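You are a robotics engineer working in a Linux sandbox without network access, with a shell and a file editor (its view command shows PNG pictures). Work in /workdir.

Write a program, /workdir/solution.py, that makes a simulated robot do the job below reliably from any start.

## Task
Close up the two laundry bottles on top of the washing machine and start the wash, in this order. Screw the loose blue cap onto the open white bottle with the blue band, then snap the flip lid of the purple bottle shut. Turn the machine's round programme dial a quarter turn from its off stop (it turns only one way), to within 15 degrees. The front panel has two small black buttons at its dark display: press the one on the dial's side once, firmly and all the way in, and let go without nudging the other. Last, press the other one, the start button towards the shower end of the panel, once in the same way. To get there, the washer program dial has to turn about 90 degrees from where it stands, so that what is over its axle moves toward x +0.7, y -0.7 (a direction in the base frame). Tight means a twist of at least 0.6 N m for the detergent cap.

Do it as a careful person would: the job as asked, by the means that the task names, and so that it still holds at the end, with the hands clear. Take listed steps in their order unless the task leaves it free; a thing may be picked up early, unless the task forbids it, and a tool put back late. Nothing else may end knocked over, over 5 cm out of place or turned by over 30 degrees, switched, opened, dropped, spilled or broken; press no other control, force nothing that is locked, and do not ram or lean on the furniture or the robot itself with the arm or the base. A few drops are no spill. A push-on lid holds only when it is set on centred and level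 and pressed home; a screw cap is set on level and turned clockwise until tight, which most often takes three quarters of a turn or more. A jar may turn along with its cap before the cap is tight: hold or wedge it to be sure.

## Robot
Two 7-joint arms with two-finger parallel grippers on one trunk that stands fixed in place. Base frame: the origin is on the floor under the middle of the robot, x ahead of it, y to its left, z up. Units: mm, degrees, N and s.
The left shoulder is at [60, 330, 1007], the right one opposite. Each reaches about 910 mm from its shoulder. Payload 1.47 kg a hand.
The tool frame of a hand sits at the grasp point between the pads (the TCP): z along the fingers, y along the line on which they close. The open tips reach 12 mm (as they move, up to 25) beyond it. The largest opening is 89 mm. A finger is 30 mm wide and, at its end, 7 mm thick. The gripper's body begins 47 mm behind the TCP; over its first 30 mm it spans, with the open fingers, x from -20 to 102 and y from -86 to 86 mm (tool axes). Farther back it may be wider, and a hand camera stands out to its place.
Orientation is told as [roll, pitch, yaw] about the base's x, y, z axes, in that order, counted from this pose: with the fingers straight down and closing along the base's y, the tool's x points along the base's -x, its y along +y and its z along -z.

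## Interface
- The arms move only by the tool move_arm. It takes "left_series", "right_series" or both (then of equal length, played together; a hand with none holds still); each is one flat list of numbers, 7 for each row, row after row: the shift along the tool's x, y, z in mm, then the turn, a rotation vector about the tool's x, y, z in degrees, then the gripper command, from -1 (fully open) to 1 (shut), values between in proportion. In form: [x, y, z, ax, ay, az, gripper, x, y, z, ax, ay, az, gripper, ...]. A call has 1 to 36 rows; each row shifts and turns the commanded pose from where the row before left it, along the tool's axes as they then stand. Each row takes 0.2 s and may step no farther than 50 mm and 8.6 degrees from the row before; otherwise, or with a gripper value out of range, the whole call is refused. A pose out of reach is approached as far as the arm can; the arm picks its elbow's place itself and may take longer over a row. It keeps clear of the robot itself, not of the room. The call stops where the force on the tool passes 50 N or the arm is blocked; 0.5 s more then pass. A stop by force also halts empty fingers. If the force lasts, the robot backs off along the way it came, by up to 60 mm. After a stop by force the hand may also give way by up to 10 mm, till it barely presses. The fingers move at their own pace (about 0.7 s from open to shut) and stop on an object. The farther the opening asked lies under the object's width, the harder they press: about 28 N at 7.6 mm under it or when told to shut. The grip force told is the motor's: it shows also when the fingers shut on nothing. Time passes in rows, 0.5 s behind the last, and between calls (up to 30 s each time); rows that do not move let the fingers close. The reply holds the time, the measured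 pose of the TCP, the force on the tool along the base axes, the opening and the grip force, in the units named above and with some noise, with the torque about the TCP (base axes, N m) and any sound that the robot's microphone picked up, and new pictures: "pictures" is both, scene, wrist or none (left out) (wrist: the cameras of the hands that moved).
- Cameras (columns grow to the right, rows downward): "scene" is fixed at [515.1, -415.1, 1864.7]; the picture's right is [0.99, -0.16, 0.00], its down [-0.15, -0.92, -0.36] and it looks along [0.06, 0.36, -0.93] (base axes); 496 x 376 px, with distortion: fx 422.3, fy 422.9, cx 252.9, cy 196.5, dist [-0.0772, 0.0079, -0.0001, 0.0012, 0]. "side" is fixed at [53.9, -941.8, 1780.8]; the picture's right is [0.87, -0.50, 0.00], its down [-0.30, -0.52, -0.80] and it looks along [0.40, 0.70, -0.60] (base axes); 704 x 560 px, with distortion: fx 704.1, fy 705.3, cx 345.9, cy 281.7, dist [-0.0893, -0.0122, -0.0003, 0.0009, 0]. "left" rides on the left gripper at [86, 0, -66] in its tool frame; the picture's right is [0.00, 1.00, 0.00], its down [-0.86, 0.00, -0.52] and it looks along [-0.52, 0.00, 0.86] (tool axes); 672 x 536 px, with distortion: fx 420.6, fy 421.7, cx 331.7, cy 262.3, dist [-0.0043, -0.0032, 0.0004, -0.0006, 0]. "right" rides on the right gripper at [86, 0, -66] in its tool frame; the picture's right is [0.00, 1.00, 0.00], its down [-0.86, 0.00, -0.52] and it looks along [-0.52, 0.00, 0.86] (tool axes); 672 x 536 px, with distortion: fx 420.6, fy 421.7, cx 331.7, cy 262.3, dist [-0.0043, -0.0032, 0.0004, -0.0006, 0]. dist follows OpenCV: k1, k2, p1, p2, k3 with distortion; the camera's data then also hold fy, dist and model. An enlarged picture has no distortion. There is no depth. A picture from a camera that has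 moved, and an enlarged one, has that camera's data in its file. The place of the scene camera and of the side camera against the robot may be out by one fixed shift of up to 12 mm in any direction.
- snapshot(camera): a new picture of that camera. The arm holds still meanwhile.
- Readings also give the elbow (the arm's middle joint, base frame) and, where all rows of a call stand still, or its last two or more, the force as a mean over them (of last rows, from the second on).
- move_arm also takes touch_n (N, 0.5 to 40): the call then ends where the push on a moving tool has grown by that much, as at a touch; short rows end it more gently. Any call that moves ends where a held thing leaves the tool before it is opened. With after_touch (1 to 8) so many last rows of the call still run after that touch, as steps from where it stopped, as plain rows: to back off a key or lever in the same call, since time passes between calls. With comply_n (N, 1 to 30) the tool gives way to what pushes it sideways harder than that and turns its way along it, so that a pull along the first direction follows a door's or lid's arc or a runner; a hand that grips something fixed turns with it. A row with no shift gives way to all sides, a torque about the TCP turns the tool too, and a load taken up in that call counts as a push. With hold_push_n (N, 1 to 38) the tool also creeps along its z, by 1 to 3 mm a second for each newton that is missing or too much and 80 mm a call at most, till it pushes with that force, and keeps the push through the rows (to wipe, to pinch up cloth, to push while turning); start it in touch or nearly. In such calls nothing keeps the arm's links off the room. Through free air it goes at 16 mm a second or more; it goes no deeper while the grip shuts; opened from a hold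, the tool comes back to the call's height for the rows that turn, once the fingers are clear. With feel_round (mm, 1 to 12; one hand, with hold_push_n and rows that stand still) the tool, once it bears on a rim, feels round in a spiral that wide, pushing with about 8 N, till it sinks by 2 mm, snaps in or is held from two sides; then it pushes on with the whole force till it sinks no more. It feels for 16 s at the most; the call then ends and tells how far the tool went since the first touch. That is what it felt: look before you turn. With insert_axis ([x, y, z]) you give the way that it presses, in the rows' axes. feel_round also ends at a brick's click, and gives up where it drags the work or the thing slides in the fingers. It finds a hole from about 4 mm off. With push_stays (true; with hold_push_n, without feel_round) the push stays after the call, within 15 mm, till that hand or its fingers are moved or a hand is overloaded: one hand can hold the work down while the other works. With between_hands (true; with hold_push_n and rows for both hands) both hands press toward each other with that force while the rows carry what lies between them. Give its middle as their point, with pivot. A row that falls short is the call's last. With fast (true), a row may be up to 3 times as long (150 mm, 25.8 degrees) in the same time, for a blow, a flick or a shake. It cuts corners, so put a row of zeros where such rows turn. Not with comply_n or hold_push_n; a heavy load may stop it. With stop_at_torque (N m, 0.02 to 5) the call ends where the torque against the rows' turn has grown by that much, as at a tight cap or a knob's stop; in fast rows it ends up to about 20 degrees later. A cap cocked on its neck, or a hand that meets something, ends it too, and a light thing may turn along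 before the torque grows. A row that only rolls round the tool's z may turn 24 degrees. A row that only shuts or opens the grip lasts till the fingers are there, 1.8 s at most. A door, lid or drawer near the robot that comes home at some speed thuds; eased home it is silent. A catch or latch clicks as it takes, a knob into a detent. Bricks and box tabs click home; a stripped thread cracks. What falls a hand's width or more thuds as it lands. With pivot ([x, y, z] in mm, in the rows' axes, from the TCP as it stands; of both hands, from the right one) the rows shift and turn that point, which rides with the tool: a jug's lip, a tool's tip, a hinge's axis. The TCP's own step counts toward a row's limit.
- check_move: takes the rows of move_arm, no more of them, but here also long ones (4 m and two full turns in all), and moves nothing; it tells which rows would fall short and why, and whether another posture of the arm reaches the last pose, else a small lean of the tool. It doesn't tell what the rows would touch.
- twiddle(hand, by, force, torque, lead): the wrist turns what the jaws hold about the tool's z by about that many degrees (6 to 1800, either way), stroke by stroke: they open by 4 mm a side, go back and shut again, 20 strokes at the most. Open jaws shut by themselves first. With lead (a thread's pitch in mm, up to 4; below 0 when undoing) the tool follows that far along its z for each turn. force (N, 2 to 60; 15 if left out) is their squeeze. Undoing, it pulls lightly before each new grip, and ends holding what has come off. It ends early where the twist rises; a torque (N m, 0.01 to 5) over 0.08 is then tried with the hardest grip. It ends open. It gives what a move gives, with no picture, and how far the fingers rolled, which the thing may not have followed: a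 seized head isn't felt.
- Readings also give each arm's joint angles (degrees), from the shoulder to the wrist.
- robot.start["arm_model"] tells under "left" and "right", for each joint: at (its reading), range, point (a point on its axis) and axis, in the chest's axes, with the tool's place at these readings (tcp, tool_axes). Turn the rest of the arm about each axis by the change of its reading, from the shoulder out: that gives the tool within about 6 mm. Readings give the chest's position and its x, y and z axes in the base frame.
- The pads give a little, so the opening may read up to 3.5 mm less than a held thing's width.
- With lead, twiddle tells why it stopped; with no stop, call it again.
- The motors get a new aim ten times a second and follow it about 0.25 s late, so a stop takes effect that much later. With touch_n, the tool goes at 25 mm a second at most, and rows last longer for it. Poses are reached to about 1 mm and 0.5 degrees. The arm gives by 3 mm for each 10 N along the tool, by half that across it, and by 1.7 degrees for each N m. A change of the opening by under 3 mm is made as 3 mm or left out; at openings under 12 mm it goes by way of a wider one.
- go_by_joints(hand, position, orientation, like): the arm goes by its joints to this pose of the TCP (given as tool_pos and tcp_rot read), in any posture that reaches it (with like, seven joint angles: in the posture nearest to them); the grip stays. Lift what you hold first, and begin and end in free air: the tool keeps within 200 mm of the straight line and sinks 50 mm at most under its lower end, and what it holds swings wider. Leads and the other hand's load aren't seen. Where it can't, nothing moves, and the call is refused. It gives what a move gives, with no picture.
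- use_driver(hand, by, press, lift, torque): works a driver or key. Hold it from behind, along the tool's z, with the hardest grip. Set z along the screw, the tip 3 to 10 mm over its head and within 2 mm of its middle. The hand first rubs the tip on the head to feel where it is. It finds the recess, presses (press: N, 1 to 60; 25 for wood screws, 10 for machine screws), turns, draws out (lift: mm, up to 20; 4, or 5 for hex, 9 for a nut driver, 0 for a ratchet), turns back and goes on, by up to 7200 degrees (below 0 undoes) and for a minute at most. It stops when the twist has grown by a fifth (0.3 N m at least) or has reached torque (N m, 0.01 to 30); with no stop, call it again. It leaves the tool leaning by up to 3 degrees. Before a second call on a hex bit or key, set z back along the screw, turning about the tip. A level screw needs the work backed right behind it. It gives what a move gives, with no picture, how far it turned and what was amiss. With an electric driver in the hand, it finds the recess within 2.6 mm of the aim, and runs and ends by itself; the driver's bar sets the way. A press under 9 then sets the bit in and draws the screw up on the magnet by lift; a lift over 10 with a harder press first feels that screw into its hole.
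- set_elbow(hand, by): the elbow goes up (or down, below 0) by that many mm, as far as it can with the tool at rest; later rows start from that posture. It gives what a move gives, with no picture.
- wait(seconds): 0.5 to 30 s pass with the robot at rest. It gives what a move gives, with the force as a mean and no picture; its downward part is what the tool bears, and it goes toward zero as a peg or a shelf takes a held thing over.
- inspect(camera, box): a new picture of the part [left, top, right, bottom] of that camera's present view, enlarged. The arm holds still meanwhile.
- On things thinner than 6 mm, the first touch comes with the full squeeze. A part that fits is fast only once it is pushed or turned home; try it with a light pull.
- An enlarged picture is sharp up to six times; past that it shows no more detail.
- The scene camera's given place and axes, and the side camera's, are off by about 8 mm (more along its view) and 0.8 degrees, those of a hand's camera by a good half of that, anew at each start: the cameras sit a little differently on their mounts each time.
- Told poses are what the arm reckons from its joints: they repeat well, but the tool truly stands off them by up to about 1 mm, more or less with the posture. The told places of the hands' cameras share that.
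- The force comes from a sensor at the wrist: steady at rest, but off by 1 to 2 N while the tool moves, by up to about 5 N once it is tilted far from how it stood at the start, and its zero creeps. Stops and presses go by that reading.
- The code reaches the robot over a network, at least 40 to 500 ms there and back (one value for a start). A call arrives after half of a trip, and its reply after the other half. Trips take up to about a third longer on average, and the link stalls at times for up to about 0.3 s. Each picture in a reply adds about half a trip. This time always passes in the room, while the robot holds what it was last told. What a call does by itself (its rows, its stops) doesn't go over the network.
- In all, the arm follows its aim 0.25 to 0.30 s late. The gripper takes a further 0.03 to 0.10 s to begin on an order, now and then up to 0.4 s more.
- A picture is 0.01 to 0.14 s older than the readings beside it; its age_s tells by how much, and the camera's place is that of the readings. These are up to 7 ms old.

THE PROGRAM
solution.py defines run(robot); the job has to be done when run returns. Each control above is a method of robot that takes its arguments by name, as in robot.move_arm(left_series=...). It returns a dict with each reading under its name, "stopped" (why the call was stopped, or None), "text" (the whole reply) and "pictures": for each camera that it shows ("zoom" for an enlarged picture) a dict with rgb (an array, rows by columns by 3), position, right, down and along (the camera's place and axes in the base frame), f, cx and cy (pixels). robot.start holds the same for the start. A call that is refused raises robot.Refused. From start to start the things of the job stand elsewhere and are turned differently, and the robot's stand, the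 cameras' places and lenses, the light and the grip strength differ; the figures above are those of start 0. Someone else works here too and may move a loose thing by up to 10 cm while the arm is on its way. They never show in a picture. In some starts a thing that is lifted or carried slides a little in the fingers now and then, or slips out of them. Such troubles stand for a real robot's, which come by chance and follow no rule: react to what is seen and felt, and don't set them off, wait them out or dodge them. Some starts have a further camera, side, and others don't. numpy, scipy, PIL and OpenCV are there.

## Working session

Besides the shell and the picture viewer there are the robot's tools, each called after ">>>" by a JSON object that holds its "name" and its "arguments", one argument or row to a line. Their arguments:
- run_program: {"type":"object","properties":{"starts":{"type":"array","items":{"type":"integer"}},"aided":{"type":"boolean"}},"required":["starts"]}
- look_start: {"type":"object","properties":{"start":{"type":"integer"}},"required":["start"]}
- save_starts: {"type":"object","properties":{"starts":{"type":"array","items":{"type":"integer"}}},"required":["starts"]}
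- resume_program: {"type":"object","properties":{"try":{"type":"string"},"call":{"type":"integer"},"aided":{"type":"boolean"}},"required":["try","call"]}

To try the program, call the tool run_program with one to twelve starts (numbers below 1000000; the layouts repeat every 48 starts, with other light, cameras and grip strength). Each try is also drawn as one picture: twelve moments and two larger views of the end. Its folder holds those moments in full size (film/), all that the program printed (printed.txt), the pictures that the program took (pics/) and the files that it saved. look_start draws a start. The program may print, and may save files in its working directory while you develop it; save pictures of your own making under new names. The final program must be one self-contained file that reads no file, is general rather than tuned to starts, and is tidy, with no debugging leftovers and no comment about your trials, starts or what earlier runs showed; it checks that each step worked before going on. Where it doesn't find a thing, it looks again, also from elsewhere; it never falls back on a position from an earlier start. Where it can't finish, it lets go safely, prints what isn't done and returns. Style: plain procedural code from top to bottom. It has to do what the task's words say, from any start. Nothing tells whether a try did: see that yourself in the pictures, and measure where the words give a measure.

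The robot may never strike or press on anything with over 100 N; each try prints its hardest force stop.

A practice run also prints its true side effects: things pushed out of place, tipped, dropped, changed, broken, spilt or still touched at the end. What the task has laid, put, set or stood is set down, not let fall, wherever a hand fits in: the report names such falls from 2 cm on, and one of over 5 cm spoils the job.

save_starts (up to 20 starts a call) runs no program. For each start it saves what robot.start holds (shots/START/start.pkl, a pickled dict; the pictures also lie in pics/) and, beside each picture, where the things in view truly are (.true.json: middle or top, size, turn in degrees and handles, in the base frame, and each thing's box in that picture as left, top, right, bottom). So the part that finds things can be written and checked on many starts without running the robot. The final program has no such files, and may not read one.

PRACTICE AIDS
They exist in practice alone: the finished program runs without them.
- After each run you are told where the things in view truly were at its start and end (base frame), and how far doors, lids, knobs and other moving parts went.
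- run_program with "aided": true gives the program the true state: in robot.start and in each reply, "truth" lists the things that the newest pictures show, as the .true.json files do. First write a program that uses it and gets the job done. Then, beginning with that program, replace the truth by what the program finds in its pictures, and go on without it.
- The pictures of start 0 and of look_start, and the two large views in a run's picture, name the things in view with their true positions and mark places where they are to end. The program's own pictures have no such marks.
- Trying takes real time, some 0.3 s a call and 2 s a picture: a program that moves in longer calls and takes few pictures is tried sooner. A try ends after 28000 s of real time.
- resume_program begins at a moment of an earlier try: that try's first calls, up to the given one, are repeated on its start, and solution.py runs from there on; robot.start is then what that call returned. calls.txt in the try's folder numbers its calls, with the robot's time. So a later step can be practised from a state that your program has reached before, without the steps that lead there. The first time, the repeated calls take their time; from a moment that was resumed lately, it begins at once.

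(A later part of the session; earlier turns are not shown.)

```bash
cd /workdir && cat p4_job.py | head -520
```

```text
# ------------------------------------------------------------------ taking hold

def move(hand, *waypoints, **options):
    if glide(hand, *waypoints, **options):
        raise Trouble("the " + hand + " hand was stopped on its way")


def plans_at(pose, hands, routes, **options):
    return choose_among(hands, pose @ np.array(routes), **options)


def approach(name, hands, **routes):
    """Bring a hand before a thing on one of the routes (given in the thing's frame), looking at it from the first
    two poses and starting over if it has been moved. Returns the hand and the route as the thing now stands."""
    if name not in now.things:
        find_again(name)
    for _ in range(3):
        planned = now.things[name]
        plan = enter(plans_at(planned, hands, **routes))
        hand, route = plan.hand, plan.route
        for stage in (0, 1):
            if stage and glide(hand, route[1]):
                break
            seen = look(hand, name)
            route = now.things[name] @ np.linalg.inv(planned) @ plan.route
            if not seen or np.abs(route - plan.route).max() > 12:
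                break
        else:
            return hand, route
        move(hand, plan.route[0])
        if not look(hand, name):
            find_again(name)
    raise Trouble("the " + name + " could not be approached")


def find_again(name):
    if name == "panel":
        return find_panel()
    return survey([name], [hand for hand in HANDS if now.holding[hand] != "bottle"])


def take(hand, name, route, widths):
    """Go in from the second pose of a route to the third and grip. Comes out again if that finds nothing to hold."""
    if not glide(hand, route[2], step=8, touch_n=6):
        set_opening(hand, 0)
        if widths[0] < opening(hand) < widths[1]:
            now.holding[hand] = name
            return
    set_opening(hand, min(widths[1] + 20, FULL_OPENING))
    move(hand, route[1], route[0])
    raise Trouble("the " + name + " could not be gripped")


def release(hand, width, distance):
    set_opening(hand, width)
    now.holding[hand] = None
    move(hand, backed(tool(hand), distance))
    set_opening(hand, FULL_OPENING)


def pinch(height, heading, dip):
    """The tool pose that grips a cap or neck, with the fingers' lowest corners just above its lower rim."""
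    ahead = 12 * np.cos(np.radians(dip)) - 15 * np.sin(np.radians(dip))
    return turn(Z, -heading) @ aimed((0, ahead, height + 4), 0, dip) @ shift((15, 0, -tip_reach(2 * CAP_RADIUS)))


def way_in(pose, far=110, near=45):
    return [backed(pose, far), backed(pose, near), pose]


def free_spots(radius, goal):
    """Places on the washer's top with room for a thing of that radius, the nearest to a goal first."""
    grid = np.stack(np.meshgrid(np.arange(-230, 231, 35), np.arange(70, 290, 35), TOP), -1).reshape(-1, 3)
    return [spot for spot in grid[np.argsort(apart(grid, goal))] if room(spot) > radius]


def room(points):
    """How far each point on the washer's top is from the shelves and from all things but the white bottle."""
    boxes = [box for name, *box in FURNITURE + loose_things() if name in ("cap", "purple", "jar", "shelves")]
    return np.min([box_distance(points, low, high) - rounding for low, high, rounding in boxes], 0)


# ------------------------------------------------------------------ moving the white bottle

def holding_routes():
    grips = [(heading, dip) for heading in range(-40, 141, 12) for dip in (0, 6)]
    return dict(routes=[way_in(aimed((80 - dip) * Z, heading, dip), 120, 70) for heading, dip in grips],
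                costs=[0.3 * dip for _, dip in grips], width=FULL_OPENING, ignore=("bottle",))


def screwing_routes():
    grips = [pinch(CAP_SEAT, heading, 90) for heading in range(0, 360, 15)]
    return dict(routes=[way_in(grip, 90) + [grip @ turn(Z, STROKE)] for grip in grips], width=CAP_OPENING,
                touch=("bottle",))


def carrying_routes(way):
    """The bottle is carried by its neck, but by its body while the cap lies loose on the neck."""
    grips = [(heading, dip) for heading in range(-30, 151, 12) for dip in (0, 15, 30, 50, 70)]
    by_neck = dict(routes=[way_in(pinch(CAP_SEAT - 5, *grip), 100) for grip in grips],
                   costs=[0.1 * abs(dip - 30) for _, dip in grips], width=64, ignore=("bottle",))
    ways = holding_routes() if now.cap_height == CAP_SEAT else by_neck
    for route in ways["routes"]:
        end = shift(way) @ route[2]
        route += [raised(route[2], 8), raised(end, 8), end, backed(end, 70)]
    return ways


def find_work_spot():
    """The place nearest to the white bottle where one hand can screw while the other holds; and that hand."""
    standing_at = now.things["bottle"]
    place = standing_at[:3, 3]
    elsewhere = [(spot, 577, 14) for spot in free_spots(90, place) if apart(spot, place) > 15]
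    try:
        for spot, reach, least in [(place, 590, 10)] + elsewhere:
            pose = now.things["bottle"] = shift(spot)
            for capper in sorted(HANDS, key=lambda hand: apart(shoulder(hand), spot)):
                if (apart(shoulder(capper), spot) < reach and apart(shoulder(other_hand(capper)), spot) < reach + 250
                        and plans_at(pose, [capper], least=least, **screwing_routes())
                        and plans_at(pose, [other_hand(capper)], least=least, **holding_routes())):
                    return spot, capper
    finally:
        now.things["bottle"] = standing_at
    raise Trouble("there is no place where both hands reach the white bottle")


def next_leg(goal):
    """The routes that take the white bottle in a straight line to a goal, or else as near to it as can be."""
    pose, place = now.things["bottle"], now.things["bottle"][:3, 3]
    gaps = [plan.gap for plan in plans_at(pose, HANDS, least=1, **carrying_routes(np.zeros(3)))]
    for spot in [goal, *ring(goal, 15, count=8), *ring(goal, 28, count=8), *free_spots(BOTTLE_RADIUS + 20, goal)]:
        if (gaps and apart(spot, goal) < apart(place, goal) - 5 and room(spot) > BOTTLE_RADIUS + 15
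                and room(line(place, spot, 30)).min() > min(BOTTLE_RADIUS + 12, room(place) - 2)):
            plans = plans_at(pose, HANDS, least=min(0.7 * max(gaps), 10), **carrying_routes(spot - place))
            routes = [np.linalg.inv(pose) @ plan.route for plan in plans if plan.reserve > 15]
            if routes:
                return dict(routes=routes[:4], least=1, **plans[0].shape)
    raise Trouble("the white bottle can't be carried")


def carry_bottle(goal):
    """Stand the white bottle at a goal, or nearer to it. Leaves it alone if it has been moved meanwhile.
    It goes in short stretches, and is set down as soon as its weight no longer hangs in the hand."""
    place, leg = now.things["bottle"][:3, 3], next_leg(goal)
    hand, route = approach("bottle", HANDS, **leg)
    if apart(now.things["bottle"][:3, 3], place) > 20:
        return move(hand, route[0])
    set_opening(hand, leg["width"])
    slack = force(hand)[2]
    take(hand, "bottle", route, (60, 85) if now.cap_height == CAP_SEAT else (30, 47))
    if now.bottle_home is None:
        now.bottle_home = now.things["bottle"][:3, 3]
    for pose in [route[3], *between(route[3], route[4], 35)]:
        if glide(hand, pose, step=12) or slack - force(hand)[2] < BOTTLE_WEIGHT / 2:
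            print("Trouble: the white bottle has slipped in the fingers")
            break
    glide(hand, raised(tool(hand), route[5][2, 3] - tool(hand)[2, 3] - 1), step=2, touch_n=6)
    now.things["bottle"] = shift(np.r_[tool(hand)[:2, 3] - route[2][:2, 3], 0]) @ now.things["bottle"]
    release(hand, leg["width"], 70)
    return look(hand, "bottle") or find_again("bottle")


def bring_bottle_in_reach():
    """Returns the hand that is to screw."""
    for _ in range(5):
        spot, capper = find_work_spot()
        if apart(spot, now.things["bottle"][:3, 3]) < 1:
            return capper
        carry_bottle(spot)
    raise Trouble("the white bottle could not be brought within reach")


def put_bottle_back():
    for _ in range(5):
        if now.bottle_home is None or apart(now.bottle_home, now.things["bottle"][:3, 3]) < 38:
            return
        carry_bottle(now.bottle_home)
    raise Trouble("the white bottle is not back in its place")


# ------------------------------------------------------------------ the white bottle's cap

def cap_in_hand(hand, guess):
    """The held cap's pose in the tool frame as the latest view shows it, and the picture's rows that it spans."""
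    view = SimpleNamespace(**{**vars(now.view), "depth": np.full(now.view.depth.shape, np.inf)})
    pose, _ = align(view, tool(hand) @ guess, cap_outline, (4, 0.5, 4, 0, 4, 0), 8)
    rows = project(view, pose, drum(CAP_RADIUS, 0, CAP_HEIGHT))[:, 1]
    return np.linalg.inv(tool(hand)) @ pose, np.array([rows.min(), rows.max()])


def cap_routes():
    """Ways to pinch the cap across its diameter, with the hand on the side of one of its ends."""
    if now.cap_lying:
        grips = [(heading, dip, roll) for heading in (0, 180) for dip, roll in ((35, 0), (20, 0), (55, 180))]
    else:
        grips = [(heading, dip, 0) for heading in range(0, 360, 20) for dip in (90, 75, 60, 45, 30)]
    lie = on_side() if now.cap_lying else np.eye(4)
    poses = [turn(Z, heading) @ lie @ pinch(0, 90, dip) @ turn(Z, roll) for heading, dip, roll in grips]
    return dict(routes=[way_in(pose) + [raised(pose, 60)] for pose in poses],
                costs=[0.5 * (90 - dip) for _, dip, _ in grips], least=3, width=CAP_OPENING, touch=("cap", "washer"))


def take_cap(hand, route, middle, axis):
    """Grip the cap, whose axis points to the hand's side, and note its pose in the tool frame."""
    set_opening(hand, CAP_OPENING)
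    take(hand, "cap", route, (38, 47))
    cap, across = shift(middle - CAP_HEIGHT / 2 * axis), route[2][:3, 1]
    cap[:3, :3] = np.c_[np.cross(across, axis), across, axis]
    now.in_hand = np.linalg.inv(tool(hand)) @ cap
    now.in_hand[1, 3] = 0
    now.things.pop("cap", None)


def hand_over(giver):
    """Pass the cap before the chest to the other hand, which takes it by its far end. Returns that hand."""
    taker = other_hand(giver)
    park(taker)
    places = [to_washer() @ aimed((ahead, 0, height), 0 if giver == "left" else 180, dip)
              for ahead in (350, 430) for height in (1200, 1280) for dip in (-15, 15)]
    enter(choose(giver, [[place @ turn(Z, roll) @ np.linalg.inv(now.in_hand)]
                         for place in places for roll in range(0, 360, 45)], least=25))
    cap = tool(giver) @ now.in_hand @ turn(Y, 180, CAP_HEIGHT / 2 * Z)
    route = enter(choose(taker, [way_in(cap @ pinch(0, heading, 35)) for heading in (0, 180)],
                         width=CAP_OPENING)).route
    move(taker, route[1])
    take_cap(taker, route, placed(cap, CAP_HEIGHT / 2 * Z), cap[:3, 2])
    release(giver, CAP_OPENING, 90)
    return taker


def put_cap_down(hand):
    """Stand the held cap on a free spot that is near to both arms."""
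    near = (shoulder("left") + shoulder("right")) / 2
    spots = [spot for spot in free_spots(60, near) if apart(spot, now.things["bottle"][:3, 3]) > 120][:12]
    poses = [shift(spot) @ turn(Z, angle) @ np.linalg.inv(now.in_hand) for spot in spots for angle in range(0, 360, 20)]
    plan = enter(choose(hand, [[raised(pose, 70), raised(pose, 40), pose, backed(pose, 90)] for pose in poses],
                        [0.05 * apart(pose[:3, 3], near) for pose in poses], width=CAP_OPENING, touch=("washer",)))
    glide(hand, raised(plan.route[2], -6), step=4, touch_n=3)
    now.things["cap"], now.cap_lying = shift((plan.route[2] @ now.in_hand)[:3, 3]), False
    release(hand, CAP_OPENING, 90)


def pick_cap(capper):
    """Lift the cap with the capper, and return how it looks in that hand.
    One that lies on its side, upside down or out of the capper's reach is first stood upright nearby."""
    for _ in range(4):
        if "cap" not in now.things:
            find_again("cap")
        lying, routes = now.cap_lying, cap_routes()
        hand = capper if plans_at(now.things["cap"], [capper], **routes) else other_hand(capper)
        _, route = approach("cap", [hand], **routes)
        if now.cap_lying != lying:
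            move(hand, route[0])
            continue
        foot = now.things["cap"]
        axis = -np.sign(route[2][:3, 2] @ foot[:3, 0]) * foot[:3, 0] if lying else Z
        take_cap(hand, route, foot[:3, 3] + (CAP_RADIUS if lying else CAP_HEIGHT / 2) * Z, axis)
        wrong_end = now.cap_fell and is_hollow(now.view, tool(hand) @ now.in_hand)
        now.view = snapshot(hand)
        first_seen = cap_in_hand(hand, now.in_hand)
        move(hand, route[3], step=15)
        if hand == capper and not lying and not wrong_end:
            return first_seen
        put_cap_down(hand_over(hand) if wrong_end else hand)
    raise Trouble("the cap could not be picked up the right way round")


def bring_cap_over_neck(hand):
    """Fetch the cap, and return the tool pose that holds it just above the neck, allowing for any slide."""
    (first_pose, first_rows), as_taken = pick_cap(hand), now.in_hand
    for _ in range(3):
        planned = now.in_hand
        poses = [turn(Z, angle) @ raised(np.linalg.inv(planned), MOUTH_HEIGHT) for angle in range(0, 360, 15)]
        routes = [[backed(pose, far), backed(pose, far - 15), raised(pose, 10), raised(pose, -15)]
                  for far in (105, 70) for pose in poses]
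        _, route = approach("bottle", [hand], routes=routes, costs=np.repeat([0, 15], len(poses)), touch=("bottle",))
        pose, rows = cap_in_hand(hand, planned @ np.linalg.inv(as_taken) @ first_pose)
        now.in_hand = pose @ np.linalg.inv(first_pose) @ as_taken if np.abs(rows - first_rows).max() > 4 else as_taken
        if planned[:3, 2] @ now.in_hand[:3, 2] > np.cos(np.radians(4)):
            break
    return route[2] @ planned @ np.linalg.inv(now.in_hand)


def rim_contact(hand):
    """Bear down a little on a cap that has landed on the neck's rim. Returns the side on which it bears."""
    slack_force, slack_torque = force(hand), torque(hand)
    glide(hand, raised(tool(hand), -3), step=1)
    lever = tool(hand)[:3, :3] @ now.in_hand[:3, 3] / 1000
    return unit(np.cross(Z, torque(hand) - slack_torque - np.cross(lever, force(hand) - slack_force)) + 1e-6 * X)


def set_cap_on():
    """Set the cap on the bottle's neck; where it lands on the rim, feel for the middle."""
    hand = bring_bottle_in_reach()
    above = bring_cap_over_neck(hand)
    for _ in range(10):
        move(hand, above, step=15)
        if not glide(hand, raised(above, -31), step=2, touch_n=3):
            break
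        if (tool(hand) @ now.in_hand)[2, 3] < TOP + (CAP_SEAT + MOUTH_HEIGHT) / 2:
            now.cap_height, now.turned = CAP_SEAT, 0.0
            return release(hand, CAP_OPENING, 90)
        above[:2, 3] = tool(hand)[:2, 3] + 1.3 * rim_contact(hand)[:2]
        move(hand, raised(tool(hand), 20), step=10)
    move(hand, raised(tool(hand), 20), backed(above, 80))
    raise Trouble("the cap does not go onto the neck")


def screw_cap():
    """One hand holds the bottle; the other turns the cap, stroke by stroke, till it is tight.
    A cap that resists early may only be cocked, and is tried again with a fresh grip."""
    if now.cap_height is None:
        set_cap_on()
    capper = bring_bottle_in_reach()
    holder = other_hand(capper)
    take(holder, "bottle", approach("bottle", [holder], **holding_routes())[1], (60, 85))
    _, route = approach("bottle", [capper], least=2, **screwing_routes())
    set_opening(capper, CAP_OPENING)
    stops = 0
    for _ in range(10):
        grip = raised(route[2], -PITCH * min(now.turned / 360, 1))
        move(capper, grip, step=10, angle=8)
        slack = torque(capper)[2]
        now.holding[capper] = "bottle"
        set_opening(capper, 0)
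        if opening(capper) < 2 * CAP_RADIUS - 4:
            now.cap_height, now.cap_fell = None, True
            raise Trouble("the cap is not on the neck")
        stopped = play(capper, [(0, 0, PITCH * 3 / 360, 0, 0, 3)] * (STROKE // 3), stop_at_torque=0.85)
        resists = "torque" in (stopped or "") or torque(capper)[2] - slack > TIGHT
        stops = stops + 1 if resists else 0
        now.turned += Rotation.from_matrix(grip[:3, :3].T @ tool(capper)[:3, :3]).as_rotvec(degrees=True)[2]
        set_opening(capper, CAP_OPENING)
        tight = stops >= (1 if now.turned > 240 else 3)
        if tight:
            break
    release(capper, CAP_OPENING, 90)
    now.cap_height = CAP_SEAT - PITCH
    look(capper, "bottle")
    release(holder, FULL_OPENING, 110)
    if not tight:
        raise Trouble("the cap does not come tight")


# ------------------------------------------------------------------ the purple bottle's lid

def lid_route(heading, dip):
    """Shut fingers come in behind the open lid, sweep it over and stop just above its front."""
    corner = placed(aimed((0, 0, 0), heading, dip), (-15, 7 * np.sign(heading), tip_reach(0)))
    points = [placed(lid_pose(angle), HINGE + (past * np.sign(heading), -lever, 8))
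              for angle, lever, past in ((150, 40, 6), (110, 32, 6), (90, 32, 6), (70, 32, 6), (50, 33, 6), (30, 37, 4),
                                         (15, 44, 1))]
    poses = [aimed(point - corner, heading, dip) for point in points]
    return [backed(poses[0], 90), backed(poses[0], 60), *poses, raised(poses[-1], -12), raised(poses[-1], 30),
            backed(raised(poses[-1], 30), 90)]


def shut_lid():
    if now.lid_angle == 0:
        return
    ways = [(heading, dip) for heading in (50, 65, 80, 95, 110, 125, -55, -75, -95) for dip in (6, 12, 20, 30, 40)]
    hand, route = approach("purple", HANDS, routes=[lid_route(*way) for way in ways], width=0, touch=("purple",),
                           costs=[0.15 * abs(abs(heading) - 90) + 0.15 * abs(dip - 25) for heading, dip in ways])
    set_opening(hand, 0)
    clicks, push = now.clicks, 0
    if not glide(hand, *route[2:-3], step=5, touch_n=6) and glide(hand, raised(route[-3], -6), step=2, touch_n=4):
        for push in (20, 28, 34, 38):
            play(hand, np.zeros((12, 6)), hold_push_n=push, insert_axis=(tool(hand)[:3, :3].T @ -Z).tolist())
            if now.clicks > clicks:
                now.lid_angle = 0
                break
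    move(hand, raised(tool(hand), 20 + 1.2 * push), step=10)
    move(hand, backed(tool(hand), 90))
    set_opening(hand, FULL_OPENING)
    if now.lid_angle:
        now.lid_angle = open_lid_angle(snapshot(hand))
        raise Trouble("the lid does not snap shut")
    if not look(hand, "purple"):
        find_again("purple")


# ------------------------------------------------------------------ the panel

def pointer_angle():
    """Where the dial's red mark points in the latest view, clockwise from straight up."""
    angles = np.radians(np.arange(0, 360, 2))
    spokes = np.c_[np.sin(angles), 0 * angles, np.cos(angles)]
    points = DIAL + DIAL_SECTIONS[0][0] * Y + np.arange(10, 21)[:, None, None] * spokes
    red = np.nan_to_num(lookup(now.view, "red", placed(from_camera(now.view, now.things["panel"]), points))).mean(0)
    if red.max() < 0.1:
        raise Trouble("the dial's mark is not to be seen")
    middle = np.clip(red - 0.5 * red.max(), 0, None) @ spokes
    return np.degrees(np.arctan2(middle[0], middle[2]))


def turn_dial():
    """Turn the dial till its mark stands a quarter turn clockwise of where it first stood."""
    routes, costs = [], []
    for dip in (0, 15, 30):
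        for roll in range(-135, 46, 15):
            grip = turn(Y, roll, DIAL) @ backed(aimed(DIAL, 0, dip), 15)
            turns = [turn(Y, angle, DIAL) @ grip for angle in (30, 60, 90)]
            routes.append(way_in(grip, 80, 40) + turns + [backed(turns[-1], 70)])
            costs.append(0.15 * dip)
    hand, route = approach("panel", HANDS, routes=routes, costs=costs, least=2, width=66, touch=("dial",))
    if now.off_stop is None:
        now.off_stop = pointer_angle()
    by, dial = now.off_stop + 90 - pointer_angle(), placed(now.things["panel"], DIAL)
    if abs(by) < 8:
        return move(hand, route[0])
    set_opening(hand, 66)
    take(hand, "dial", route, (46, 56))
    glide(hand, *(turn(now.things["panel"][:3, 1], angle, dial) @ route[2] for angle in np.linspace(0, by, 19)[1:]))
    release(hand, 66, 70)
    if not look(hand, "panel") or abs(now.off_stop + 90 - pointer_angle()) > 8:
        raise Trouble("the dial does not stand at a quarter turn")


def digits():
    """How bright the display is, place by place, in the latest view."""
    points = np.stack(np.meshgrid(np.arange(135, 246, 2), 0, np.arange(778, 816, 2)), -1).reshape(-1, 3)
    return -lookup(now.view, "dark", placed(from_camera(now.view, now.things["panel"]), points))


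def press_button(name):
    """Press with one edge of the shut fingers' ends, which lies parallel to the panel. The press has counted
    if the button clicked or the display changed; it is then never repeated."""
    if name in now.pressed:
        return
    ways = [(roll, tilt, flip) for roll in range(-60, 61, 20) for tilt in (18, 28, 38, 48) for flip in (0, 180)]
    poses = [shift(BUTTONS[name]) @ turn(Y, roll) @ turn(X, -tilt) @ aimed(-15 * Z - tip_reach(0) * Y, 0, 0, flip)
             for roll, tilt, flip in ways]
    routes = [[backed(pose, 110), backed(pose, 70), shift(-10 * Y) @ pose, shift(6 * Y) @ pose] for pose in poses]
    hand, route = approach("panel", HANDS, routes=routes, width=0, touch=("washer",),
                           costs=[0.1 * abs(roll) + 0.3 * tilt + 0.01 * flip for roll, tilt, flip in ways])
    set_opening(hand, 0)
    look(hand, "panel")
    before = digits()
    move(hand, route[2], step=15)
    normal = now.things["panel"][:3, 1]
    inward, slack = np.r_[tool(hand)[:3, :3].T @ normal, 0, 0, 0], force(hand)
    depth, push, firm, clicks = 0, 0, 36, now.clicks
    while push < firm and depth < 50:
        stopped = play(hand, [1.5 * inward] * (2 if depth else 6))
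        depth, push = depth + (3 if depth else 9), (slack - force(hand)) @ normal
        if now.clicks > clicks and name not in now.pressed:
            firm = np.clip(push + 12, 18, firm)
            now.pressed.add(name)
        if stopped:
            break
    play(hand, [-depth / 4 * inward] * 4)
    move(hand, route[1])
    if look(hand, "panel") and np.mean(np.abs(digits() - before) > 0.4) > 0.12:
        now.pressed.add(name)
    move(hand, route[0])
    set_opening(hand, FULL_OPENING)
    if name not in now.pressed:
        del now.things["panel"]
        raise Trouble("the " + name + " button did not answer")


# ------------------------------------------------------------------ the job

def let_go():
    """Open both hands. A held cap is first put back on the washer's top; from anything else the hand draws back."""
    for hand in sorted(HANDS, key=lambda hand: -tool(hand)[2, 3]):
        if now.holding[hand] == "cap":
            put_cap_down(hand)
        if now.holding[hand]:
            release(hand, FULL_OPENING, 90 * (opening(hand) > 30))
        set_opening(hand, FULL_OPENING)


def attempt(step):
    """Try a step up to nine times, now and then after a fresh look at everything on the washer.
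    Each step takes up the work where it stands. Returns whether it is done."""
    for failures in range(9):
        try:
            if failures in (2, 5):
                survey(set(now.things) - {"panel"})
            step()
            return True
        except (Trouble, now.robot.Refused) as trouble:
            print("Trouble:", trouble)
        try:
            let_go()
        except (Trouble, now.robot.Refused) as trouble:
            print("Trouble in letting go:", trouble)
    return False


def run(robot):
    begin(robot)
    steps = [("find the washer and the things on it", find_everything), ("screw the cap on", screw_cap),
             ("shut the flip lid", shut_lid), ("put the white bottle back", put_bottle_back),
             ("turn the dial", turn_dial), ("press the temperature button", lambda: press_button("temperature")),
             ("press the start button", lambda: press_button("start"))]
    undone = []
    for number, (task, step) in enumerate(steps):
        if not attempt(step):
            undone.append(task)
            if step is not put_bottle_back:
                undone += [later for later, _ in steps[number + 1:]]
                break
    print("Not done: " + "; ".join(undone) if undone else "All done.")
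```

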